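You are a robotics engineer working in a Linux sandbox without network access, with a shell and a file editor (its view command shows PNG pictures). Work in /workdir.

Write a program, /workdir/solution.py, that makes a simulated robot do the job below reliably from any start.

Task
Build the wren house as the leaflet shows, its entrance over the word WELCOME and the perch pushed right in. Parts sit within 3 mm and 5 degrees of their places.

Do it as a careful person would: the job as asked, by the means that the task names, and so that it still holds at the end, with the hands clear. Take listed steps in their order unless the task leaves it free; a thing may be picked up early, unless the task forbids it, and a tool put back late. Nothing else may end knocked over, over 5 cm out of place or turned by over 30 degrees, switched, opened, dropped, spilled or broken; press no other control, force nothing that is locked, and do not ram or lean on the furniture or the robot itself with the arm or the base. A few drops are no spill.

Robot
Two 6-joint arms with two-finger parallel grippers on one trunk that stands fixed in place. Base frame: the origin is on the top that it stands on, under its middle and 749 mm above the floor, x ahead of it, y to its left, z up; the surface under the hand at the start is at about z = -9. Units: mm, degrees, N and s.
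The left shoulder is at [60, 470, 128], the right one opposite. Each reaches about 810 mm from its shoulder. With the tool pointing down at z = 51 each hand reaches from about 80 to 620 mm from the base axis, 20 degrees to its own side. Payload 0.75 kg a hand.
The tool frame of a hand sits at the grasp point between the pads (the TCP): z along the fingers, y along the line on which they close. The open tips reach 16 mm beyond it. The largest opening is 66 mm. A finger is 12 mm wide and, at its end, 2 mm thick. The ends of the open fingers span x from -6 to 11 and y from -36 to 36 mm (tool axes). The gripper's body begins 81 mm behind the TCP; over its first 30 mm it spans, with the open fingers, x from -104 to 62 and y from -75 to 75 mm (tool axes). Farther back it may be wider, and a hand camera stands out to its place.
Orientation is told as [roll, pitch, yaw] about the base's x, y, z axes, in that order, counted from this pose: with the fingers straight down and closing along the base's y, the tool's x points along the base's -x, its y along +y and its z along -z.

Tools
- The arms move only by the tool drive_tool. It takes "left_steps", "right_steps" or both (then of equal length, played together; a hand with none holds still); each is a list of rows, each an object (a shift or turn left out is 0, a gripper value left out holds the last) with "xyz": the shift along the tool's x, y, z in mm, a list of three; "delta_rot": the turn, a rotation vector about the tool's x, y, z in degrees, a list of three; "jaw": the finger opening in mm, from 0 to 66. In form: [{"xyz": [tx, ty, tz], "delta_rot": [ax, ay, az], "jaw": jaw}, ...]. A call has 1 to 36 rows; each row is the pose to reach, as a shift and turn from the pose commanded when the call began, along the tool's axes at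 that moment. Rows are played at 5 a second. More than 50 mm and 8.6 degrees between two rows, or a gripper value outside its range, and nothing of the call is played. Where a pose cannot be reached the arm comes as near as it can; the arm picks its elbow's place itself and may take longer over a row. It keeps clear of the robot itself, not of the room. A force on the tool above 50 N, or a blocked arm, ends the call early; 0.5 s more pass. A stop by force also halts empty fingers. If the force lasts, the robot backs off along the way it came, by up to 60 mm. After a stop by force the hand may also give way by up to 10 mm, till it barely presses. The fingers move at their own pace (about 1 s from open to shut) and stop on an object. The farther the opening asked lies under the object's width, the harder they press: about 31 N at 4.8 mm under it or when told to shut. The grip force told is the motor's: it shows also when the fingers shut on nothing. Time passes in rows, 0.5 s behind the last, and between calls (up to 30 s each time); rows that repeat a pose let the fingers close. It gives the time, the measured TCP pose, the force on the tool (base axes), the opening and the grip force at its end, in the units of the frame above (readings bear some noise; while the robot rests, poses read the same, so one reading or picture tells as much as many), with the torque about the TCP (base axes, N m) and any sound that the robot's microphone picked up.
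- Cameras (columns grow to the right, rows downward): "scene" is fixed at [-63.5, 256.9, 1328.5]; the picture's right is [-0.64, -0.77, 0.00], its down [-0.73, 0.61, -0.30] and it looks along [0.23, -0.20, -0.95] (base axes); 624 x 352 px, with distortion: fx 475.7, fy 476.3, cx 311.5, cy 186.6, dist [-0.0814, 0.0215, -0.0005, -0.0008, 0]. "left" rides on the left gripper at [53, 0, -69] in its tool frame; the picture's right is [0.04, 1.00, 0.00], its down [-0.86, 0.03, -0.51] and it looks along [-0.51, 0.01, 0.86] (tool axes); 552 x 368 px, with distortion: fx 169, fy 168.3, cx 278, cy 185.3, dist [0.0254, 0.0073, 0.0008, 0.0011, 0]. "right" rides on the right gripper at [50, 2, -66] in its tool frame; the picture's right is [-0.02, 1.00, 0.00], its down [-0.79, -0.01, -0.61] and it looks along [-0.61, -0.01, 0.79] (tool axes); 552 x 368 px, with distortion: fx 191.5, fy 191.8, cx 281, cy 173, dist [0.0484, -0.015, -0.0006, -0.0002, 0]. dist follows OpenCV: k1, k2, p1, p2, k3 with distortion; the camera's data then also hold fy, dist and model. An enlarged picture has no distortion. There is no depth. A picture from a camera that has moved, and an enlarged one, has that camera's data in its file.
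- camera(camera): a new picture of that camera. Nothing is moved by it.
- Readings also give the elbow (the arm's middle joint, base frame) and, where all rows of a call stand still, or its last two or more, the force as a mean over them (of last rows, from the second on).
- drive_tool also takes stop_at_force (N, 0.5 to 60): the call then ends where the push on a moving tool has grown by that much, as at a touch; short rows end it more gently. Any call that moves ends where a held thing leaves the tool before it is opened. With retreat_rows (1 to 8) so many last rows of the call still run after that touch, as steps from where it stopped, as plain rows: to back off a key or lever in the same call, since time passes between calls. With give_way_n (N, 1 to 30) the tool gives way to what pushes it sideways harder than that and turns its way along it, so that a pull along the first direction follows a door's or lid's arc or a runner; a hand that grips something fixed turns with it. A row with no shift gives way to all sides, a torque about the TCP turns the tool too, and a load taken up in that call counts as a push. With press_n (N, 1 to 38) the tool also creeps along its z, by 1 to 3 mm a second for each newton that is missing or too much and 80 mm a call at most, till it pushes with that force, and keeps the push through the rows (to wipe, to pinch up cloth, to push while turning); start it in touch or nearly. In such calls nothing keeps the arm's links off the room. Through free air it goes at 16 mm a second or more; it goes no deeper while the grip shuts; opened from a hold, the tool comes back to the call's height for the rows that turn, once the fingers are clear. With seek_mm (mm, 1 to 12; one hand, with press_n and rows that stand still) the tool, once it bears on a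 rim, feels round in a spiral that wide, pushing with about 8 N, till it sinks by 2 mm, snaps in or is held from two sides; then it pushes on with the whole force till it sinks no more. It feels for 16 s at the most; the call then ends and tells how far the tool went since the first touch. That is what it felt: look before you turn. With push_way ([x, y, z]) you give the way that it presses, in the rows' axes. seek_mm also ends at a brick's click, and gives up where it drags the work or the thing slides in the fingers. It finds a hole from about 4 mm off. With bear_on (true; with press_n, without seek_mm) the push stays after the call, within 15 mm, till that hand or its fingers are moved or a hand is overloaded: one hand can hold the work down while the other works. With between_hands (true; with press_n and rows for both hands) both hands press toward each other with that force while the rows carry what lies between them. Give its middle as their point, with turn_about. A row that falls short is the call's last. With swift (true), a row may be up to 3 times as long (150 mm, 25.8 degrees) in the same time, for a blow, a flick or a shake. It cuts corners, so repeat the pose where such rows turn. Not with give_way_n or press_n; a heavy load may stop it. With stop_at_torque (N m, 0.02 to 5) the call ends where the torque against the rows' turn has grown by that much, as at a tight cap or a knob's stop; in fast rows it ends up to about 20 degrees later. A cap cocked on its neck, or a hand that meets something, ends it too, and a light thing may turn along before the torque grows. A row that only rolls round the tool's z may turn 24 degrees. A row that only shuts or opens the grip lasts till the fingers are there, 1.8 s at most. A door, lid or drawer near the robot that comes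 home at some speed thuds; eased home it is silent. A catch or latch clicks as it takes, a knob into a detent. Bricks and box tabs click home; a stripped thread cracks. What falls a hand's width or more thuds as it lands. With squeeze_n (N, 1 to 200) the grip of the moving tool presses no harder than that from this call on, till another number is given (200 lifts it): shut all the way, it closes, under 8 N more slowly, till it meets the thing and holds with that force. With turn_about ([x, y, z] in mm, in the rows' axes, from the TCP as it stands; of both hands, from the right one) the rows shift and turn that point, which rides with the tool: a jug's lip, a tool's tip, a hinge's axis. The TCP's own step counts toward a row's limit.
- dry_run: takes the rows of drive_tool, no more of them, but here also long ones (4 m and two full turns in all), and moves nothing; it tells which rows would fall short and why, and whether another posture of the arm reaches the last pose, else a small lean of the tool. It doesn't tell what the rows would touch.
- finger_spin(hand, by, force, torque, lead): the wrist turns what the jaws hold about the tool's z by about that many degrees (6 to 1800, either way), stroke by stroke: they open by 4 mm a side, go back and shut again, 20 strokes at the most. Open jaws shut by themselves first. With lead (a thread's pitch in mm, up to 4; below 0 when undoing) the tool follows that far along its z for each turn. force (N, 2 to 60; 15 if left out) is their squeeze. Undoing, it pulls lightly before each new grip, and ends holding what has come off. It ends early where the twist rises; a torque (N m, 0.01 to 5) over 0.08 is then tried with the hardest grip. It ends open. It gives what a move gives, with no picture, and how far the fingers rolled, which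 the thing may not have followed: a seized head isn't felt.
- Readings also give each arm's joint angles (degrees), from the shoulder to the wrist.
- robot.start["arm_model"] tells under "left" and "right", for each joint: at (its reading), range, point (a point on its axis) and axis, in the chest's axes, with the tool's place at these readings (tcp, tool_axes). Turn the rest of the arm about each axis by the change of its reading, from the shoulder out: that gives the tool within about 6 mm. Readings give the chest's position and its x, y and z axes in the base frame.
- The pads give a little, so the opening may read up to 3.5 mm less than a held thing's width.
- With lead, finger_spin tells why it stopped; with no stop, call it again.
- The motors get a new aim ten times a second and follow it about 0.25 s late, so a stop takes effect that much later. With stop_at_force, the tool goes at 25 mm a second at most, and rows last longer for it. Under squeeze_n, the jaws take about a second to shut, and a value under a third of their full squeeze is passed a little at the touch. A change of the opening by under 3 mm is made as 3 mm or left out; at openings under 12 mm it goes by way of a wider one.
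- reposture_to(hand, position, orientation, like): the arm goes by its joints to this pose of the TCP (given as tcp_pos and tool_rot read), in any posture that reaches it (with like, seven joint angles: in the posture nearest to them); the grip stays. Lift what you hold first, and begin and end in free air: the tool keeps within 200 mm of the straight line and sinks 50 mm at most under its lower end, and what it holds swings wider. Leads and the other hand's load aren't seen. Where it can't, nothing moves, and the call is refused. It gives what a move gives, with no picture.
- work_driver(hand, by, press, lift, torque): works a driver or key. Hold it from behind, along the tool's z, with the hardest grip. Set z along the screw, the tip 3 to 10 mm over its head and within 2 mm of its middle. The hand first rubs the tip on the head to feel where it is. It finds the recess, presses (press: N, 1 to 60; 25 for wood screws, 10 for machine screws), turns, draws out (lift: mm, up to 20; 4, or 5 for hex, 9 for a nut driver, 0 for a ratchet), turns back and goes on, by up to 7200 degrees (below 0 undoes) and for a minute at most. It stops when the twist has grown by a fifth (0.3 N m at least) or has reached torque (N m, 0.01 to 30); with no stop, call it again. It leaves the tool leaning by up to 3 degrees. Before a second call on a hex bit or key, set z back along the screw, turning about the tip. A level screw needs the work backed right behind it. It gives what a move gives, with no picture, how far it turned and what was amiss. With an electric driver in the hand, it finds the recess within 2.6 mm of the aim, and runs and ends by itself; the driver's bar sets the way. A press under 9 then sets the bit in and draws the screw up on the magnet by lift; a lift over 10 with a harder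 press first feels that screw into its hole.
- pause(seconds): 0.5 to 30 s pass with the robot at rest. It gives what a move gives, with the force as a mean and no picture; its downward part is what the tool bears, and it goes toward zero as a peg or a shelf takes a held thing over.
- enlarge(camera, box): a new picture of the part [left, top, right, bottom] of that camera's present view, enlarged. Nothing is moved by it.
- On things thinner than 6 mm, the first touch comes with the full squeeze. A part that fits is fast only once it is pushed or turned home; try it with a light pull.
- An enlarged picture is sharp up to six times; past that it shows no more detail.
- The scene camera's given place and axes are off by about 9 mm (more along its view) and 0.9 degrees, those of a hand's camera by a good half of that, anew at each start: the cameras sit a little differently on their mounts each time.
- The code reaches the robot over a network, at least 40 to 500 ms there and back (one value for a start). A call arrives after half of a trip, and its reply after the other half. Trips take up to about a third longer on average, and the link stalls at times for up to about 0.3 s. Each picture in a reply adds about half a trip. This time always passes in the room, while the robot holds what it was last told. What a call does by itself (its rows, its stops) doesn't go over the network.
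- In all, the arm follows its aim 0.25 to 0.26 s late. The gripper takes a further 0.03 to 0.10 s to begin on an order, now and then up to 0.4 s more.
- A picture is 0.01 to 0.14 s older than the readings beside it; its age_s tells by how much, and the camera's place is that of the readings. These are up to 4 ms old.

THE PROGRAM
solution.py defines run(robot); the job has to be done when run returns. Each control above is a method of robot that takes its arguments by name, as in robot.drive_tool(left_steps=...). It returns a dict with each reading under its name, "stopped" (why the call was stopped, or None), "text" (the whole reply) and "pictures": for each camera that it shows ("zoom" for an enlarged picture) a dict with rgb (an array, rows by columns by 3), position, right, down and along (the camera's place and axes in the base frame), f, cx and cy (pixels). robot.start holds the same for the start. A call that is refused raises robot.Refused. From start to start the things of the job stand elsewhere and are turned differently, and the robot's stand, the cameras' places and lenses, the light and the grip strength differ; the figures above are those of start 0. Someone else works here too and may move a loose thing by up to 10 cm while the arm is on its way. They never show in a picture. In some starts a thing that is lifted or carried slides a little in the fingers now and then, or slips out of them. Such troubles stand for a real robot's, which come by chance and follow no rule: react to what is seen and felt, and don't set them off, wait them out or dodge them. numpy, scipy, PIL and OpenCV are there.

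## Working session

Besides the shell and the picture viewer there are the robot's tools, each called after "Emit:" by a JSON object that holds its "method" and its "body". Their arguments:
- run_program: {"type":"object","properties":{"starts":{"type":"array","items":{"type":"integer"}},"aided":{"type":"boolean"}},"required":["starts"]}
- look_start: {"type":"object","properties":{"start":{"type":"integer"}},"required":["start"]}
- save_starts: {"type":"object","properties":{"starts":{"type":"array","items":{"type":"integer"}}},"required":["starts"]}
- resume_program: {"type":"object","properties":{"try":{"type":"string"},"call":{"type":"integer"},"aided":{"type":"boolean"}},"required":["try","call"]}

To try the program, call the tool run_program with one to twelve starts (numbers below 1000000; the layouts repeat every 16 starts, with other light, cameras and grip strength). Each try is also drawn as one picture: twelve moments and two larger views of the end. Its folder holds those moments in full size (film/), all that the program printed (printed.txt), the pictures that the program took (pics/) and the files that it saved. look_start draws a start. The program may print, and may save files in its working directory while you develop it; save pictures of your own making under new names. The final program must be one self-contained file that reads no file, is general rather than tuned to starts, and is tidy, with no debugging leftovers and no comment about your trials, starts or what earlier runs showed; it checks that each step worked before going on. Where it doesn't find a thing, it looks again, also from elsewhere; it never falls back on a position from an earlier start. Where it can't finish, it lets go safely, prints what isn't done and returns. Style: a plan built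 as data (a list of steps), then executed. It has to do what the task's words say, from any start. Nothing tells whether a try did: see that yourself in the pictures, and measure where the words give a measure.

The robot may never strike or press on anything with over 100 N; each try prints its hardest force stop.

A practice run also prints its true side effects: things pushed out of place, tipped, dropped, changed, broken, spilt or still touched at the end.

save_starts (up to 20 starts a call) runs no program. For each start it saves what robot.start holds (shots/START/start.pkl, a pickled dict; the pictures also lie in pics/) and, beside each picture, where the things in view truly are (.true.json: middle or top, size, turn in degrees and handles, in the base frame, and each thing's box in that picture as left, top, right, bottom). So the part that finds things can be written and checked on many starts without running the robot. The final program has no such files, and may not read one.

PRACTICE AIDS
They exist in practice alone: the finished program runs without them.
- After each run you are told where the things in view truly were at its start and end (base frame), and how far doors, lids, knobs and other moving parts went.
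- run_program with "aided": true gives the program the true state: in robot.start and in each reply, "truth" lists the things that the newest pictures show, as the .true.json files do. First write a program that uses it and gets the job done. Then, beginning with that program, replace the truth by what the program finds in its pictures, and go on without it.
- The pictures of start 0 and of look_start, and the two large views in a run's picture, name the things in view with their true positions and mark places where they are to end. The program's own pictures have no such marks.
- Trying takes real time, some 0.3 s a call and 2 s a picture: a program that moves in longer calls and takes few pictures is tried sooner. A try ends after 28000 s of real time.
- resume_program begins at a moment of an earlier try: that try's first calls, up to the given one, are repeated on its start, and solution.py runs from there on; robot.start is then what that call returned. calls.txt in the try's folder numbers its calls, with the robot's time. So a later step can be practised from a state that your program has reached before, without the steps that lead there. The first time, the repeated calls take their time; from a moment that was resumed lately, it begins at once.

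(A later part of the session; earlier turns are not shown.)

```bash
cd /workdir && cat build.sh && wc -l src/*.py dev/*.py && cat src/a_geom.py src/b_parts.py
```

```text
#!/bin/bash
# usage: build.sh [last_step] [run_dir step]   |  build.sh final
cd /workdir
if [ "$1" = final ]; then cat src/*.py > solution.py; exit; fi
R=None; [ -n "$2" ] && R="('$2',$3)" && grep "STEP $3 \|END" runs/$2/log.txt | head -1
{ cat src/*.py; echo "LAST=${1:-99};RESUME=$R"; cat dev/hook.py; } > solution.py
python3 -c "import ast;ast.parse(open('solution.py').read())"
  177 src/a_geom.py
   94 src/b_parts.py
  117 src/c_arm.py
   86 src/d_vision.py
  355 src/e_world.py
  258 src/f_survey.py
  123 src/g_plan.py
  389 src/h_job.py
   37 dev/common.py
   69 dev/hook.py
   16 dev/survey0.py
   12 dev/t_cal.py
   23 dev/t_col.py
   18 dev/t_det.py
   22 dev/t_fit.py
   16 dev/t_plan.py
 1812 total
from collections import Counter, defaultdict, namedtuple
from contextlib import suppress
from itertools import combinations, product

import cv2
import numpy as np
from scipy.spatial import ConvexHull, cKDTree
from scipy.spatial.distance import cdist
from scipy.spatial.transform import Rotation


# ---------------------------------------------------------------- poses

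def unit(v):
    v = np.asarray(v, float)
    return v / np.maximum(np.linalg.norm(v, axis=-1, keepdims=True), 1e-12)


def rot(x=0., y=0., z=0.):
    """Rotation matrix of a rotation vector in degrees."""
    return cv2.Rodrigues(np.radians([float(x), float(y), float(z)]))[0]


def rotvec(R):
    return Rotation.from_matrix(R[:3, :3]).as_rotvec(degrees=True)


def pose(p=(0, 0, 0), R=None):
    T = np.eye(4)
    T[:3, 3] = p
    if R is not None:
        T[:3, :3] = R
    return T


def shift(x=0., y=0., z=0.):
    return pose((x, y, z))


def turn(x=0., y=0., z=0.):
    return pose(R=rot(x, y, z))


def inv(T):
    return pose(-T[:3, :3].T @ T[:3, 3], T[:3, :3].T)


def apply(T, points):
    return np.asarray(points, float) @ T[:3, :3].T + T[:3, 3]


def nudge(T, d):
    """T shifted by d[:3] and turned about its own origin by d[3:], both in outer axes."""
    return pose(T[:3, 3] + d[:3], rot(*d[3:]) @ T[:3, :3])


def delta(A, B):
    """The nudge that takes A to B."""
    return np.r_[B[:3, 3] - A[:3, 3], rotvec(B[:3, :3] @ A[:3, :3].T)]


def apart(A, B):
    d = delta(A, B)
    return np.linalg.norm(d[:3]), np.linalg.norm(d[3:])


def moved(T, v):
    return pose(T[:3, 3] + v, T[:3, :3])


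def frame_along(direction, roll):
    """A rotation whose z is the direction; at no roll its y is as near the base's y as can be."""
    z = unit(direction)
    x = unit(np.cross((0.001, 1, 0), z))
    return np.c_[x, np.cross(z, x), z] @ rot(z=roll)


def heading(T):
    return np.degrees(np.arctan2(T[1, 0], T[0, 0]))


def wrap(degrees):
    return (degrees + 180.) % 360. - 180.


# ---------------------------------------------------------------- shapes

def box(x0, x1, y0, y1, z0, z1):
    return np.array([(x, y, z) for x in (x0, x1) for y in (y0, y1) for z in (z0, z1)], float)


def ring(radius, z, sides):
    a = np.arange(sides) * 2 * np.pi / sides
    return np.c_[radius * np.cos(a), radius * np.sin(a), np.full(sides, z)]


def face_planes(points):
    equations = ConvexHull(points).equations
    return equations[np.unique(np.round(equations, 4) + 0., axis=0, return_index=True)[1]]


class Shape:
    """A solid made of convex pieces, with points sampled along all edges that can show in a picture."""

    STEP = 0.5

    def __init__(self, paint, pieces=(), bevel=0.):
        self.paint, self.bevel = paint, bevel
        self.pieces = [(np.asarray(p, float), face_planes(p), paint) for p in pieces]
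        self.rows = []
        for points, _, _ in self.pieces:
            self.add_piece_edges(points)

    def contains(self, points):
        return np.any([(points @ planes[:, :3].T + planes[:, 3]).max(-1) < 0 for _, planes, _ in self.pieces], 0)

    def add_edge(self, points, tangent, n1, n2, sharp, paint):
        rank = (np.arange(len(points)) * 0.6180339887 + 0.37 * len(self.rows)) % 1
        columns = [np.broadcast_to(c, points.shape) for c in (points, tangent, n1, n2)]
        self.rows.append(np.c_[np.hstack(columns), np.full(len(points), sharp), np.full(len(points), paint), rank])

    def line(self, a, b):
        n = max(1, int(np.linalg.norm(b - a) / self.STEP))
        return a + np.outer((np.arange(n) + 0.5) / n, b - a)

    def add_piece_edges(self, points):
        hull = ConvexHull(points)
        for i, neighbours in enumerate(hull.neighbors):
            for k, j in enumerate(neighbours):
                n1, n2 = hull.equations[i, :3], hull.equations[j, :3]
                if j > i and n1 @ n2 < 0.999:
                    a, b = points[np.delete(hull.simplices[i], k)]
                    along, out = self.line(a, b), unit(n1 + n2)
                    beside = [along + 0.01 * n - 0.05 * unit(out - n * (out @ n)) for n in (n1, n2)]
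                    free = ~self.contains(beside[0]) & ~self.contains(beside[1])
                    self.add_edge(along[free], unit(b - a), n1, n2, n1 @ n2 < 0.8, self.paint)

    def add_circle(self, T, radius, z, n1, n2, paint, sharp=True):
        """A round edge about T's z between two faces whose normals are given as (radial, axial)."""
        out = ring(1., 0., max(12, int(2 * np.pi * radius / self.STEP)))
        R, up = T[:3, :3], np.array([0., 0., 1.])
        normals = [(out * n[0] + up * n[1]) @ R.T for n in (n1, n2)]
        self.add_edge(apply(T, out * radius + up * z), np.cross(up, out) @ R.T, *normals, sharp, paint)

    def add_lathe(self, T, profile, paint, rooted=False, sides=36):
        """A turned solid about T's z; profile lists (radius, z) from foot to head."""
        profile = np.array(profile, float)
        steps = unit(np.diff(profile, axis=0))
        normals = [(0., -1.)] + [(s[1], -s[0]) for s in steps] + [(0., 1.)]
        if rooted:
            normals[0] = normals[1]
        for k, (radius, z) in enumerate(profile):
            sharp = np.dot(normals[k], normals[k + 1]) < 0.3 or (rooted and k == 0)
            self.add_circle(T, radius, z, normals[k], normals[k + 1], paint, sharp)
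        for (r0, z0), (r1, z1), n in zip(profile, profile[1:], normals[1:]):
            if z1 > z0:
                points = apply(T, np.vstack([ring(r0, z0, 10), ring(r1, z1, 10)]))
                self.pieces.append((points, face_planes(points), paint))
                for k, (a, b) in enumerate(zip(apply(T, ring(r0, z0, sides)), apply(T, ring(r1, z1, sides)))):
                    n1, n2 = (T[:3, :3] @ rot(z=(k + h) * 360 / sides) @ (n[0], 0, n[1]) for h in (-0.5, 0.5))
                    self.add_edge(self.line(a, b), unit(b - a), n1, n2, False, paint)

    def done(self):
        rows = np.vstack(self.rows)
        self.points, self.tangents, self.n1, self.n2 = (rows[:, k:k + 3] for k in (0, 3, 6, 9))
        self.sharp, self.paints, self.rank = rows[:, 12] > 0, rows[:, 13].astype(int), rows[:, 14]
        corners = np.vstack([p for p, _, _ in self.pieces])
        body = np.vstack([p for p, _, paint in self.pieces if paint == self.paint])
        self.hull = body[ConvexHull(body).vertices]
        self.skin = np.vstack([self.hull, self.points[np.unique(np.floor(self.points / 5), axis=0, return_index=True)[1]]])
        self.planes = np.vstack([planes for _, planes, _ in self.pieces])
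        self.starts = np.cumsum([0] + [len(planes) for _, planes, _ in self.pieces[:-1]])
        self.middle, self.half = (corners.min(0) + corners.max(0)) / 2, np.ptp(corners, axis=0) / 2
        filling = self.middle + self.half * np.random.default_rng(0).uniform(-1, 1, (200, 3))
        self.core = filling[self.contains(filling)]
        self.radius = np.linalg.norm(corners - self.middle, axis=1).max()
        return self


# ---------------------------------------------------------------- the kit, at its nominal size

WOOD, RED, WHITE, GREEN, YELLOW, TABLE, DOWEL, METAL = range(8)
FLOOR_THICKNESS, PEG_HEIGHT, PEG_RADIUS = 20., 12., 3.
MIDDLE, HALF_SPAN = 15., 56.6           # the gables stand this far either side of the house's middle
APEX, PITCH = 128., 35.
UPPER_PEG, LOWER_PEG = 31.75, 72.55     # along the slope, from the apex
PERCH_HEIGHT, TENON = 40., 15.
FLOOR_PEGS = [(x, MIDDLE + y) for x in (-30., 30.) for y in (-HALF_SPAN, HALF_SPAN)]


def on_slope(side, distance):
    return shift(z=APEX) @ turn(y=side * PITCH) @ shift(x=side * distance)


def add_peg(shape, T):
    shape.add_lathe(T, [(PEG_RADIUS, 0), (PEG_RADIUS, PEG_HEIGHT - 1.5), (PEG_RADIUS - 1.2, PEG_HEIGHT)], DOWEL, True, 24)


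def floor_shape():
    """Origin in the middle of the top; WELCOME is on the -y edge, the one farther from the pegs."""
    shape = Shape(WOOD, [box(-80, 80, -90, 90, -FLOOR_THICKNESS, 0)])
    for x, y in FLOOR_PEGS:
        add_peg(shape, shift(x, y))
    return shape.done()


def gable_shape(entrance):
    """Origin in the middle of the foot; the grooves are on the +y face."""
    def strip(x0, x1, back):
        return [(x, y, z) for x in (x0, x1) for y in (-8, back) for z in (0, APEX - abs(x) * np.tan(np.radians(PITCH)))]

    pieces = [box(-7.35, 7.35, -8, 8, 0, 112)]
    for k in (-1, 1):
        pieces += [strip(k * 7.35, k * 48.6, 8), strip(k * 48.6, k * 59.4, 3.1), strip(k * 59.4, k * 66, 8)]
    shape = Shape(RED, pieces)
    for k in (-1, 1):
        for distance in (UPPER_PEG, LOWER_PEG):
            add_peg(shape, on_slope(k, distance))
        if entrance:
            for z, radius in [(78, 14), (PERCH_HEIGHT, 4)] + [(78, 21)] * (k > 0):
                shape.add_circle(shift(z=z) @ turn(x=90 * k), radius, 8, (0, 1), (0, 1), RED)
    return shape.done()


def slat_shape():
    shape = Shape(GREEN, [box(-20, 20, -80, 80, 0, 9)])
    for y in (-HALF_SPAN, HALF_SPAN):
        shape.add_circle(shift(y=y), 3.6, 9, (0, 1), (0, 1), GREEN)
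    return shape.done()


def beam_shape():
    cuts = [-80, -65.4, -47.6, 47.6, 65.4, 80]
    shape = Shape(WHITE, [box(cuts[k], cuts[k + 1], -7, 7, 5 * (k % 2), 30) for k in range(5)])
    add_peg(shape, shift(z=30))
    return shape.done()


def pot_shape():
    shape = Shape(RED)
    shape.add_lathe(pose(), [(12, 0), (9.65, 31), (12, 31), (12, 36)], RED)
    shape.add_circle(pose(), 7, 36, (0, 1), (0, 1), RED)
    return shape.done()


def perch_shape():
    """Origin at the shoulder; the thin end points along +z."""
    shape = Shape(YELLOW)
    shape.add_lathe(pose(), [(5, -42), (6, -41), (6, 0), (4, 0), (4, TENON - 1.5), (3, TENON)], YELLOW)
    return shape.done()


SHAPES = {"floor": floor_shape(), "entrance gable": gable_shape(True), "plain gable": gable_shape(False),
          "board": Shape(WHITE, [box(-52.5, 52.5, -5, 5, 0, 40)], 1.).done(), "slat": slat_shape(),
          "beam": beam_shape(), "pot": pot_shape(), "perch": perch_shape()}
WALLS, RAIL_HEIGHT = ("entrance gable", "plain gable", "board"), 13.

# The gripper in its tool frame. Finger sections are (z, from x, to x, from y, to y), y counted from the pad.
FINGERTIP = np.array([2.7, 0., 16.3])
FINGER_SECTIONS = [(16.3, -2., 7.7, 0.2, 1.5), (-32., -14.7, 19.4, 3.6, 20.6), (-60., -22., 26., 4., 24.)]


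def finger_shape(side):
    sections = [box(x0, x1, side * y0, side * y1, z, z)[::2] for z, x0, x1, y0, y1 in FINGER_SECTIONS]
    return Shape(METAL, [np.vstack(pair) for pair in zip(sections, sections[1:])]).done()


FINGERS = {side: finger_shape(side) for side in (-1, 1)}
PALM = Shape(METAL, [box(-17, 20, -60, 60, -81, -60), box(-33, 27, -75, 75, -108, -81), box(36, 68, -20, 20, -94, -63),
                     box(-115, -33, -22, 22, -150, -102), box(-35, 35, -35, 35, -225, -108)]).done()
FOREARM = Shape(METAL, [box(-32, 32, -36, 36, -30, 320)]).done()
```

```bash
cd /workdir && cat src/c_arm.py src/d_vision.py
```

```text
# ---------------------------------------------------------------- arms

class Trouble(Exception):
    """A step did not go as it should."""


def hand_pose(position, roll_pitch_yaw):
    return pose(position, Rotation.from_euler("xyz", roll_pitch_yaw, degrees=True).as_matrix() @ np.diag([-1., 1., -1.]))


class Arm:
    """One arm as its motors tell it: kinematics, the last readings, and moves that allow for joint friction."""

    LOW = np.array([-170., -95., 24., -165., 14., -170.])
    HIGH = np.array([170., 66., 165., 165., 121., 170.])
    UPPER, FORE, TOOL = np.array([59.55, 0., 300.]), 300., 199.7
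    SLACK = np.array([0.15, 0.95, 0.55, 0.25, 0.38, 0.28])      # a joint sticks till its aim is this far off
    SAG = np.array([0., -0.4, 0., 0., 0., 0.])

    def __init__(self, robot, side):
        self.robot, self.side = robot, side
        self.sign = 1 if side == "left" else -1
        self.shoulder = np.array([60., 470. * self.sign, 128.])
        self.read(robot.start)
        self.aim, self.aim_known, self.urge = self.q, False, np.zeros(6)
        self.told_mount = inv(self.fk(self.q)) @ Picture(robot.start["pictures"][side]).frame

    def links(self, q):
        """The frames behind each of the six joints, and the tool's."""
        frames = [pose(self.shoulder, rot(z=q[0]))]
        for step in (turn(y=q[1]), pose(self.UPPER, rot(y=q[2])), pose((0, 0, self.FORE), rot(z=q[3])),
                     turn(y=q[4]), turn(z=q[5]), shift(z=self.TOOL)):
            frames.append(frames[-1] @ step)
        return frames

    def fk(self, q):
        return self.links(q)[-1]

    def jacobian(self, q, point):
        """Shift of a point on the tool, and the tool's turn, for one degree at each joint."""
        frames = self.links(q)[:6]
        axes = np.array([T[:3, k] for T, k in zip(frames, (2, 1, 1, 2, 1, 2))])
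        return np.c_[np.radians(np.cross(axes, point - np.array(frames)[:, :3, 3])), axes].T

    def ik(self, T):
        wrist = T[:3, 3] - self.TOOL * T[:3, 2] - self.shoulder
        upper, lean = np.linalg.norm(self.UPPER), np.arctan2(self.UPPER[0], self.UPPER[2])
        bend = np.arccos(np.clip((wrist @ wrist - upper ** 2 - self.FORE ** 2) / (2 * upper * self.FORE), -1, 1))
        rise = np.arctan2(np.hypot(*wrist[:2]), wrist[2])
        rise -= np.arctan2(self.FORE * np.sin(bend), upper + self.FORE * np.cos(bend))
        q = np.degrees([np.arctan2(wrist[1], wrist[0]), rise - lean, bend + lean])
        M = (rot(z=q[0]) @ rot(y=q[1] + q[2])).T @ T[:3, :3]
        return np.r_[q, np.degrees([np.arctan2(M[1, 2], M[0, 2]), np.arccos(np.clip(M[2, 2], -1, 1)),
                                    np.arctan2(M[2, 1], -M[2, 0])])]

    def room(self, q):
        """Degrees left to the nearest joint limit."""
        return min((q - self.LOW).min(), (self.HIGH - q).min())

    def read(self, reply):
        self.q = self.ik(hand_pose(reply[self.side + "_tcp_pos"], reply[self.side + "_tool_rot"]))
        self.width = reply[self.side + "_gripper_width"]

    def play(self, aims, jaw=None):
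        """Plays joint aims, one a row."""
        for first in range(0, len(aims), 36):
            back, batch = inv(self.fk(self.aim)), aims[first:first + 36]
            rows = [dict(xyz=T[:3, 3].tolist(), delta_rot=rotvec(T).tolist()) for T in (back @ self.fk(q) for q in batch)]
            if jaw is not None:
                rows[0]["jaw"] = float(np.clip(jaw, 0, 66))
            reply = self.robot.drive_tool(**{self.side + "_steps": rows})
            self.read(reply)
            self.aim, self.urge = batch[-1], np.zeros(6)
            if reply["stopped"]:
                self.aim, self.aim_known = self.q + self.SAG, False
                raise Trouble(f"the {self.side} arm stopped: {reply['stopped']}")

    def renew_aim(self):
        """Rows count from the last aim, which a stop leaves unknown; this sets it afresh. For free air only."""
        T = self.fk(self.q + self.SAG)
        angles = Rotation.from_matrix(T[:3, :3] @ np.diag([-1., 1., -1.])).as_euler("xyz", degrees=True)
        self.read(self.robot.reposture_to(hand=self.side, position=T[:3, 3].tolist(), orientation=angles.tolist()))
        self.aim, self.aim_known = self.ik(T), True

    def ramp(self, stops, stride):
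        """Joint aims through the stops that begin and end gently, with at most stride mm between two."""
        fine = np.vstack([np.linspace(a, b, 12, endpoint=False) for a, b in zip(stops, stops[1:])] + [stops[-1]])
        frames = [self.fk(q) for q in fine]
        steps = np.array([apart(A, B) for A, B in zip(frames, frames[1:])]) / (stride, min(7.5, stride / 3))
        way = np.r_[0, np.cumsum(steps.max(1) + 1e-9)]
        n = int(way[-1]) + 3
        paces = np.minimum(np.minimum((np.arange(n) + 1) / 2, (n - np.arange(n)) / 3.5), 1)
        return list(np.transpose([np.interp(np.cumsum(paces) / paces.sum() * way[-1], way, joint) for joint in fine.T]))

    def glide(self, path, stride):
        """Goes through joint positions, aiming past each by what the friction holds back."""
        stops = [self.aim]
        for before, q in zip([self.q] + list(path), path):
            stops.append(q + self.SAG + 0.8 * self.SLACK * np.clip((q - before) / 0.1, -1, 1))
        self.play(self.ramp(stops, stride))

    def coax(self, goal, which):
        """One small push of some joints toward the goal; the others rest."""
        miss = goal - self.q
        urge = np.sign(miss) * which
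        aim = np.where(urge == self.urge, self.aim + miss, goal + self.SAG + 0.65 * self.SLACK * urge)
        aim = np.where(which, aim, self.q + self.SAG)
        self.play([(self.aim + aim) / 2, aim])
        self.urge = urge

    def relax(self):
        self.coax(self.q, np.zeros(6, bool))

    def grip(self, jaw):
        self.play([self.aim] * (3 + int(abs(jaw - self.width) / 12)), jaw)


# ---------------------------------------------------------------- pictures

# Paints by their hue, which is log(red / green) and log(green / blue): middle and spread.
HUES = [(WOOD, (0.19, 0.31), (0.09, 0.11)), (RED, (0.68, 0.14), (0.22, 0.19)), (RED, (0.58, 0.40), (0.11, 0.2)),
        (WHITE, (0.01, 0.09), (0.05, 0.065)), (GREEN, (-0.3, 0.23), (0.11, 0.11)),
        (YELLOW, (0.18, 0.95), (0.09, 0.28)), (TABLE, (-0.16, -0.08), (0.05, 0.07))]


def hue(colours):
    return -np.diff(np.log(colours + 10.), axis=-1)


def paint_odds(hues):
    odds = np.full(hues.shape[:-1] + (METAL + 1,), 1e-9)
    for paint, middle, spread in HUES:
        odds[..., paint] += (1 + (((hues - middle) / spread) ** 2).sum(-1) / 8) ** -5 / np.sqrt(np.prod(spread))
    return odds


HUE_STEPS = np.arange(-1., 1.6, 0.01)
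PAINT_ODDS = paint_odds(np.stack(np.meshgrid(HUE_STEPS, HUE_STEPS, indexing="ij"), -1))
PAINT_SHARES = (PAINT_ODDS / PAINT_ODDS.sum(-1, keepdims=True)).astype(np.float32)
PAINT_SHARES[..., WOOD] += PAINT_SHARES[..., YELLOW] + PAINT_SHARES[..., RED] * np.clip(6.5 - 10 * HUE_STEPS, 0, 1)[:, None]
PAINT_SHARES[..., DOWEL] = PAINT_SHARES[..., WOOD]


class Picture:
    """One picture with its lens data; frame is the camera's pose (right, down, along) as the robot tells it."""

    def __init__(self, data, hand=None, other=None):
        self.rgb = np.ascontiguousarray(data["rgb"][..., :3])
        self.size = np.array(self.rgb.shape[1::-1])
        self.f = np.array([data["f"], data.get("fy", data["f"])], float)
        self.centre = np.array([data["cx"], data["cy"]], float) - 0.5
        self.dist = np.array(data.get("dist", np.zeros(5)), float)
        u, _, vt = np.linalg.svd(np.c_[data["right"], data["down"], data["along"]])
        self.frame = pose(data["position"], u @ vt)
        self.hand = hand
        if hand:
            self.q, self.width = hand.arm.ik(self.frame @ inv(hand.arm.told_mount)), hand.arm.width
            self.other_arm = other.arm.q, other.arm.width
        self.smooth = cv2.GaussianBlur(self.rgb.astype(np.float32), (0, 0), 0.8)

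    def camera(self):
        return self.hand.camera(self.q)

    def project(self, points):
        """Pixels of points given in the camera's axes."""
        xy = points[..., :2] / np.maximum(points[..., 2:], 1.)
        if self.dist.any():
            k1, k2, p1, p2, k3 = self.dist
            x, y = np.moveaxis(np.clip(xy, -3, 3), -1, 0)
            r2 = np.minimum(x * x + y * y, 4.)
            xy = xy * (1 + r2 * (k1 + r2 * (k2 + r2 * k3)))[..., None] + np.stack(
                [2 * p1 * x * y + p2 * (r2 + 2 * x * x), p1 * (r2 + 2 * y * y) + 2 * p2 * x * y], -1)
        return xy * self.f + self.centre

    def shows(self, points, border=3):
        uv = self.project(points)
        return (points[..., 2] > 15) & np.all((uv > border) & (uv < self.size - 1 - border), -1)

    def may_show(self, solid):
        x, y, z = apply(inv(self.camera()), solid.middle)
        low, high = -self.centre / self.f, (self.size - self.centre) / self.f
        beyond = np.r_[(low * z - (x, y)) / np.hypot(1, low), ((x, y) - high * z) / np.hypot(1, high)]
        return beyond.max() < solid.radius

    def likeness(self, colours, paints):
        cells = np.clip((hue(colours) - self.hand.cast + 1.005) * 100, 0, len(HUE_STEPS) - 1).astype(int)
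        return PAINT_SHARES[cells[..., 0], cells[..., 1], paints]

    def sample(self, image, uv):
        flat = uv.reshape(-1, uv.shape[-2], 2).astype(np.float32)
        values = cv2.remap(image, flat, None, cv2.INTER_LINEAR, borderMode=cv2.BORDER_REPLICATE)
        return values.reshape(uv.shape[:-1] + image.shape[2:])

    def fingers(self):
        """Mask of the camera's own fingers."""
        mask = np.zeros(self.rgb.shape[:2], np.uint8)
        for side, shape in FINGERS.items():
            points = apply(inv(self.hand.lens()) @ shift(y=side * self.width / 2), shape.points)
            uv = self.project(points[points[:, 2] > 3])
            cv2.fillConvexPoly(mask, cv2.convexHull(uv.astype(np.int32)), 1)
        return cv2.dilate(mask, np.ones((int(self.f[0] / 20),) * 2))
```

```bash
cd /workdir && cat src/e_world.py
```

```text
# ---------------------------------------------------------------- what is where

def twists(origin, axes=np.eye(3)):
    """The motion (about the base origin) of a mm along and a degree about each of three axes through a point."""
    spin = np.radians(axes)
    return np.block([[axes, np.cross(origin, spin.T).T], [np.zeros((3, 3)), spin]])


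class Belief:
    """A Kalman filter over everything that isn't known exactly."""

    def __init__(self):
        self.mean, self.cov = np.zeros(0), np.zeros((0, 0))

    def add(self, sigmas):
        slots = len(self.mean) + np.arange(len(sigmas))
        self.mean, self.cov = np.pad(self.mean, (0, len(sigmas))), np.pad(self.cov, (0, len(sigmas)))
        self.loosen(slots, sigmas)
        return slots

    def loosen(self, slots, sigmas, keep=1.):
        self.mean[slots] *= keep
        self.cov[slots] *= keep
        self.cov[:, slots] *= keep
        spread = np.diag(sigmas) if np.ndim(sigmas) == 1 else sigmas
        self.cov[np.ix_(slots, slots)] += spread @ spread.T

    def columns(self, slots, block):
        full = np.zeros((len(block), len(self.mean)))
        full[:, slots] = block
        return full

    def posterior(self, H):
        cov = np.linalg.solve(np.eye(len(H)) + self.cov @ H, self.cov)
        return (cov + cov.T) / 2

    def step(self, prior, H, g):
        """One Gauss-Newton step on normal equations that were set up at the present mean."""
        self.mean = prior + self.posterior(H) @ (g + H @ (self.mean - prior))


class Hand:
    """Where an arm's tool and camera truly are: the readings, corrected by what the pictures have shown."""

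    PLAY = np.array([0.6, 0.6, 0.6, 0.15, 0.15, 0.15])

    def __init__(self, belief, arm):
        self.belief, self.arm = belief, arm
        self.base = belief.add([3., 3., 3., 0.3, 0.3, 0.3])
        self.joints = belief.add([0.4, 0.6, 0.8, 3.5, 3.5, 3.5])
        self.play = belief.add(self.PLAY)
        self.mount = belief.add([3.5, 3.5, 4., 0.4, 0.4, 0.4])
        self.seen_at, self.cast = arm.q, np.zeros(2)

    def stand(self):
        return nudge(pose(self.arm.shoulder), self.belief.mean[self.base]) @ pose(-self.arm.shoulder)

    def links(self, q):
        stand = self.stand()
        return [stand @ T for T in self.arm.links(q + self.belief.mean[self.joints])]

    def pose(self, q=None):
        return nudge(self.links(self.arm.q if q is None else q)[-1], self.belief.mean[self.play])

    def joints_for(self, T):
        play = self.belief.mean[self.play]
        return self.arm.ik(inv(self.stand()) @ nudge(T, -play)) - self.belief.mean[self.joints]

    def motions(self, q=None):
        links = self.links(self.arm.q if q is None else q)
        joints = [twists(T[:3, 3], T[:3, :3])[:, k] for T, k in zip(links, (5, 4, 4, 5, 4, 5))]
        block = np.c_[twists(self.arm.shoulder), np.transpose(joints), twists(links[-1][:3, 3])]
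        return self.belief.columns(np.r_[self.base, self.joints, self.play], block)

    def lens(self):
        return nudge(self.arm.told_mount, self.belief.mean[self.mount])

    def camera(self, q=None):
        return self.pose(q) @ self.lens()

    def camera_motions(self, q):
        return self.motions(q) + self.belief.columns(self.mount, twists(self.camera(q)[:3, 3], self.pose(q)[:3, :3]))

    def fingers(self, q, width):
        return [Solid(shape, self.pose(q) @ shift(y=side * width / 2)) for side, shape in FINGERS.items()]

    def solids(self, q, width):
        return self.fingers(q, width) + [Solid(PALM, self.pose(q)), Solid(FOREARM, self.links(q)[2])]

    def arrive(self, q):
        """What the correction leaves unexplained changes with the posture."""
        mm, degrees = apart(self.arm.fk(self.seen_at), self.arm.fk(q))
        way = (mm + 2 * degrees) / 120.
        keep = np.exp(-way ** 2 - 0.3 * way)
        self.belief.loosen(self.play, self.PLAY * np.sqrt(1 - keep ** 2), keep)
        self.seen_at = q


class Solid:
    """A shape at a place."""

    def __init__(self, shape, T, scale=1.):
        self.shape, self.T, self.scale = shape, T, scale
        self.middle, self.radius = self.outward(shape.middle), shape.radius * scale

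    def outward(self, points):
        return apply(self.T, points * self.scale)

    def inward(self, points):
        return apply(inv(self.T), points) / self.scale

    def hides(self, eye, points):
        eye = self.inward(eye)
        rays = self.inward(points) - eye
        lengths = np.linalg.norm(rays, axis=1)
        rays, towards = unit(rays), self.shape.middle - eye
        near = np.flatnonzero(towards @ towards - (rays @ towards) ** 2 < self.shape.radius ** 2)
        hidden = np.zeros(len(points), bool)
        if len(near):
            planes, starts = self.shape.planes, self.shape.starts
            slopes = rays[near] @ planes[:, :3].T + 1e-12
            cuts = -(planes[:, :3] @ eye + planes[:, 3] + 0.03) / slopes
            enter = np.maximum.reduceat(np.where(slopes < 0, cuts, 0), starts, 1)
            leave = np.minimum.reduceat(np.where(slopes > 0, cuts, 1e9), starts, 1)
            hidden[near] = ((enter < leave) & (enter < lengths[near, None] - 0.2)).any(1)
        return hidden

    def gaps(self, points, limit):
        """At least how far each point is from the solid, up to the limit."""
        local, gaps = self.inward(points), np.full(len(points), float(limit))
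        near = (abs(local - self.shape.middle) < self.shape.half + limit).all(1)
        if near.any():
            heights = local[near] @ self.shape.planes[:, :3].T + self.shape.planes[:, 3]
            gaps[near] = np.minimum(np.maximum.reduceat(heights, self.shape.starts, 1).min(1) * self.scale, limit)
        return gaps

    def overlaps(self, other):
        return any((a.gaps(b.outward(b.shape.core), 1) < 0).mean() > 0.15 for a, b in ((self, other), (other, self)))


RESTING = np.array([4., 4., 4., 0.3, 0.3, 3.])     # how well a part is known that has just been spotted


class Part:
    """A part of the kit. Its bearer is a hand, the house's floor, or None for the work top."""

    def __init__(self, world, kind):
        self.world, self.belief, self.kind = world, world.belief, kind
        self.slots = self.belief.add(np.ones(6))
        self.put(None, pose(), np.ones(6))

    @property
    def shape(self):
        return SHAPES[self.kind]

    def put(self, bearer, T, sigmas, pivot=None):
        """Believes the part at T, give or take sigmas along and about the pivot's axes; both in the bearer's frame."""
        self.bearer = bearer
        self.pivot = pose(T[:3, 3]) if pivot is None else pivot
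        self.rest = inv(self.pivot) @ T
        self.belief.loosen(self.slots, sigmas, 0.)

    def loosen(self, sigmas):
        self.belief.loosen(self.slots, sigmas)

    def local(self):
        return self.pivot @ nudge(pose(), self.belief.mean[self.slots]) @ self.rest

    def pose(self):
        return self.bearer.pose() @ self.local() if self.bearer else self.local()

    def motions(self):
        T = (self.bearer.pose() if self.bearer else pose()) @ self.pivot @ pose(self.belief.mean[self.slots[:3]])
        own = self.belief.columns(self.slots, twists(T[:3, 3], T[:3, :3]))
        return own + self.bearer.motions() if self.bearer else own

    def between_rails(self):
        racked = self.kind in WALLS and self.bearer is None and self.local()[2, 2] > 0.9
        return racked & (self.shape.points[:, 2] < RAIL_HEIGHT)

    def solid(self):
        return Solid(self.shape, self.pose(), self.world.scale())


class Outline:
    """The edges of a part that a picture ought to show, and the edges that it does show near them."""

    SPACING, MOST = 5., 260
    QUIRKS = np.array([0.08, 0.08, 0.08, 0.06, 0.06, 0.06, 0.15, 0.5])     # errors that all its points share

    def __init__(self, picture, part, screens):
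        self.picture, self.part = picture, part
        shape, solid, camera = part.shape, part.solid(), picture.camera()
        M = inv(camera) @ solid.T
        view = unit(solid.inward(camera[:3, 3]) - shape.points)
        a, b = (view * shape.n1).sum(1), (view * shape.n2).sum(1)
        keep = np.flatnonzero(((a * b < 0) | shape.sharp & (np.minimum(a, b) > 0.08)) & ~part.between_rails())
        seen = apply(M, shape.points[keep] * solid.scale)
        along = picture.project(seen + shape.STEP * shape.tangents[keep] @ M[:3, :3].T) - picture.project(seen)
        length = np.linalg.norm(along, axis=1) * picture.shows(seen, 5)
        chosen = shape.rank[keep] < length / max(self.SPACING, length.sum() / self.MOST)
        keep, seen, along = keep[chosen], seen[chosen], along[chosen]
        for screen in screens:
            chosen = ~screen.hides(camera[:3, 3], apply(camera, seen))
            keep, seen, along = keep[chosen], seen[chosen], along[chosen]
        self.points, self.paints, self.rim = shape.points[keep], shape.paints[keep], (a * b)[keep] < 0
        self.uv, self.along = picture.project(seen), unit(along)
        self.across = self.along[:, ::-1] * (-1, 1)
        out = shape.n1[keep] + shape.n2[keep]
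        self.across *= np.where(((picture.project(seen + 0.2 * out @ M[:3, :3].T) - self.uv) * self.across).sum(1) < 0, -1, 1)[:, None]
        side = unit(np.cross(view[keep], shape.tangents[keep]))
        lean = (side * out).sum(1)
        self.points = self.points - side * (shape.bevel * self.rim * (lean - np.sign(lean)))[:, None]

    def __len__(self):
        return len(self.points)

    def linearize(self):
        """How far each point has moved across its edge, and how that changes with the part's motion, size and bulge."""
        picture, solid, camera = self.picture, self.part.solid(), self.picture.camera()
        places = solid.outward(self.points)
        seen = apply(inv(camera), places)
        uv = picture.project(seen)
        slope = np.stack([((picture.project(seen + 0.01 * axis) - uv) * self.across).sum(1) * 100 for axis in camera[:3, :3]], 1)
        centre = places.mean(0)
        self.drift = ((uv - self.uv) * self.across).sum(1)
        self.J = np.c_[slope, np.radians(np.cross(places - centre, slope)),
                       (slope * (places - solid.T[:3, 3])).sum(1) / 100, self.rim]
        motions = self.part.motions() - picture.hand.camera_motions(picture.q)
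        self.chain = np.vstack([np.linalg.solve(twists(centre), motions), self.part.belief.columns(self.part.world.size, [[1.], [0.]])])

    def search(self, reach):
        """Finds the steps in colour within reach (pixels) of each point."""
        picture, self.reach = self.picture, reach
        offsets = np.arange(-reach - 4, reach + 5)
        line = self.uv[:, None] + offsets[None, :, None] * self.across[:, None]
        strips = [picture.sample(picture.smooth, line + k * self.along[:, None]) for k in (-2.2, -0.7, 0.7, 2.2)]
        colour, sideways = sum(strips) / 4, (strips[3] - strips[0])[:, 4:-4] / 2.2
        rise = np.linalg.norm(colour[:, 4:-2] - colour[:, 2:-4], axis=-1)
        before, here, after = rise[:, :-2], rise[:, 1:-1], rise[:, 2:]
        self.offsets = offsets[4:-4] + np.clip(0.5 * (before - after) / np.minimum(before - 2 * here + after, -1e-6), -0.5, 0.5)
        clear = (here - np.linalg.norm(sideways, axis=-1) - 1.) / (colour[:, 4:-4].mean(-1) + 40)
        inner, outer = (picture.likeness(c, self.paints[:, None]) for c in (colour[:, 1:-7], colour[:, 7:-1]))
        fitting = np.where(self.rim[:, None], inner * (1 - 0.5 * outer), 0.6 * np.maximum(inner, outer))
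        self.evidence = ((here > before) & (here >= after)) * np.clip(clear / 0.1, 0, 1) * (0.25 + 0.75 * fitting)

    def match(self, tolerance):
        """The miss to the likeliest edge at each point, and that edge's weight."""
        miss = self.offsets - self.drift[:, None]
        weight = self.evidence / (1 + (miss / tolerance) ** 2) ** 2
        best = weight.argmax(1)[:, None]
        return np.take_along_axis(miss, best, 1)[:, 0], np.take_along_axis(weight, best, 1)[:, 0]

    def equations(self, tolerance, slack):
        miss, weight = self.match(tolerance)
        weighed = self.J.T * weight / (0.5 * tolerance) ** 2
        H, g = weighed @ self.J, weighed @ miss
        doubt = np.linalg.inv(np.eye(8) + H * (self.QUIRKS + np.pad(slack, (0, 2))) ** 2)
        return self.chain.T @ doubt @ H @ self.chain, self.chain.T @ doubt @ g

    def hits(self, tolerance=1.5):
        return (((abs(self.offsets - self.drift[:, None]) < tolerance) * self.evidence).max(1) / 0.5).clip(0, 1)


class World:
    """The hands and the parts, kept in step with the pictures."""

    def __init__(self, robot):
        self.robot, self.belief = robot, Belief()
        self.left, self.right = self.hands = [Hand(self.belief, Arm(robot, side)) for side in ("left", "right")]
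        self.size = self.belief.add([5.])
        self.parts, self.probe, self.table = [], Part(self, "pot"), -5.
        self.fixtures = [Solid(TRUNK, pose())]
        self.log = []

    def scale(self):
        return 1 + self.belief.mean[self.size[0]] / 100

    def other(self, hand):
        return self.right if hand is self.left else self.left

    def outlines(self, pictures, parts):
        solids, outlines = [part.solid() for part in dict.fromkeys(self.parts + parts)], []
        for picture in pictures:
            screens = picture.hand.fingers(picture.q, picture.width) + solids
            screens += self.other(picture.hand).solids(*picture.other_arm)
            outlines += [Outline(picture, part, screens) for part in parts if picture.may_show(part.solid())]
        outlines = [outline for outline in outlines if len(outline) >= 6]
        for outline in outlines:
            outline.linearize()
        return outlines

    def spread(self, outline, cov):
        """By how many pixels the outline may be off."""
        return np.sqrt(np.percentile(((outline.J @ (outline.chain @ cov @ outline.chain.T)) * outline.J).sum(1), 90) + 1e-9)

    def align(self, pictures, part):
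        """Searches the whole range in which a part (with all it bears) may lie for the place where its edges show."""
        belief, random = self.belief, np.random.default_rng(0)
        family = [part] + [p for p in self.parts if p.bearer is part]
        slots = np.r_[part.slots, self.size]
        root = np.linalg.cholesky(belief.cov[np.ix_(slots, slots)] + 1e-6 * np.eye(7))
        start = belief.mean[slots].copy()
        for width in (1.3, 0.4):
            outlines = self.outlines(pictures, family)
            if not outlines:
                return
            J = np.vstack([o.J @ o.chain[:, slots] for o in outlines]) @ root
            reach = int(np.clip(2.5 * width * np.percentile(np.linalg.norm(J, axis=1), 90), 5, 70))
            for outline in outlines:
                outline.search(reach)
            evidence = np.pad(np.vstack([o.evidence for o in outlines]), ((0, 0), (20, 20))).astype(np.float32)
            stride = 1 + len(J) // 600
            J, evidence = J[::stride], evidence[::stride]
            gone = np.linalg.solve(root, belief.mean[slots] - start)
            best = np.zeros((1, 7))
            for blur in np.geomspace(max(reach / 7, 1.5), 1., 8):
                jitter = width * 7 * blur / reach * (1 if len(best) == 1 else 0.3)
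                guesses = np.vstack([best, best[random.integers(len(best), size=700)] + random.normal(0, jitter, (700, 7))])
                soft = np.max([np.roll(evidence, k, 1) * np.exp(-0.5 * (k / blur) ** 2) for k in range(-int(2 * blur), int(2 * blur) + 1)], 0)
                columns = np.clip(np.rint(J @ guesses.T) + reach + 20, 0, soft.shape[1] - 1).astype(int)
                scores = np.take_along_axis(soft, columns, 1).sum(0) - 0.002 * len(J) * ((guesses + gone) ** 2).sum(1)
                best = guesses[np.argsort(-scores)[:25]]
            belief.mean[slots] += root @ best[0]

    def see(self, pictures, loose=(), parts=None):
        """Fits the belief to pictures; tells for each part which share of its edges shows."""
        belief = self.belief
        for picture in pictures:
            picture.hand.arrive(picture.q)
        roaming = any(abs(picture.q - picture.hand.seen_at).max() > 1 for picture in pictures)
        prior = belief.mean.copy()
        for part in loose:
            self.align(pictures, part)
        cov = belief.cov.copy()
        for part in loose:
            cov[part.slots] = cov[:, part.slots] = 0
        for last in (False, True):
            outlines = self.outlines(pictures, self.parts if parts is None else parts)
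            spreads = [1.5 if last else np.clip(1.5 * self.spread(o, cov), 2.5, 10) for o in outlines]
            for outline, spread in zip(outlines, spreads):
                outline.search(int(2 * (spread + roaming) + 1))
            for progress in (0., 1.) if last else (0., 0.3, 0.6, 0.9):
                H, g = np.zeros_like(cov), np.zeros_like(prior)
                for outline, spread in zip(outlines, spreads):
                    more = outline.equations(spread ** (1 - progress) * 1.2 ** progress + roaming, Hand.PLAY * roaming)
                    H, g = H + more[0], g + more[1]
                belief.step(prior, H, g)
                for outline in outlines:
                    outline.linearize()
        belief.cov = belief.posterior(H)
        hits = {o.part: np.concatenate([p.hits() for p in outlines if p.part is o.part]) for o in outlines}
        return {part: found.sum() / (len(found) + 5) for part, found in hits.items()}
```

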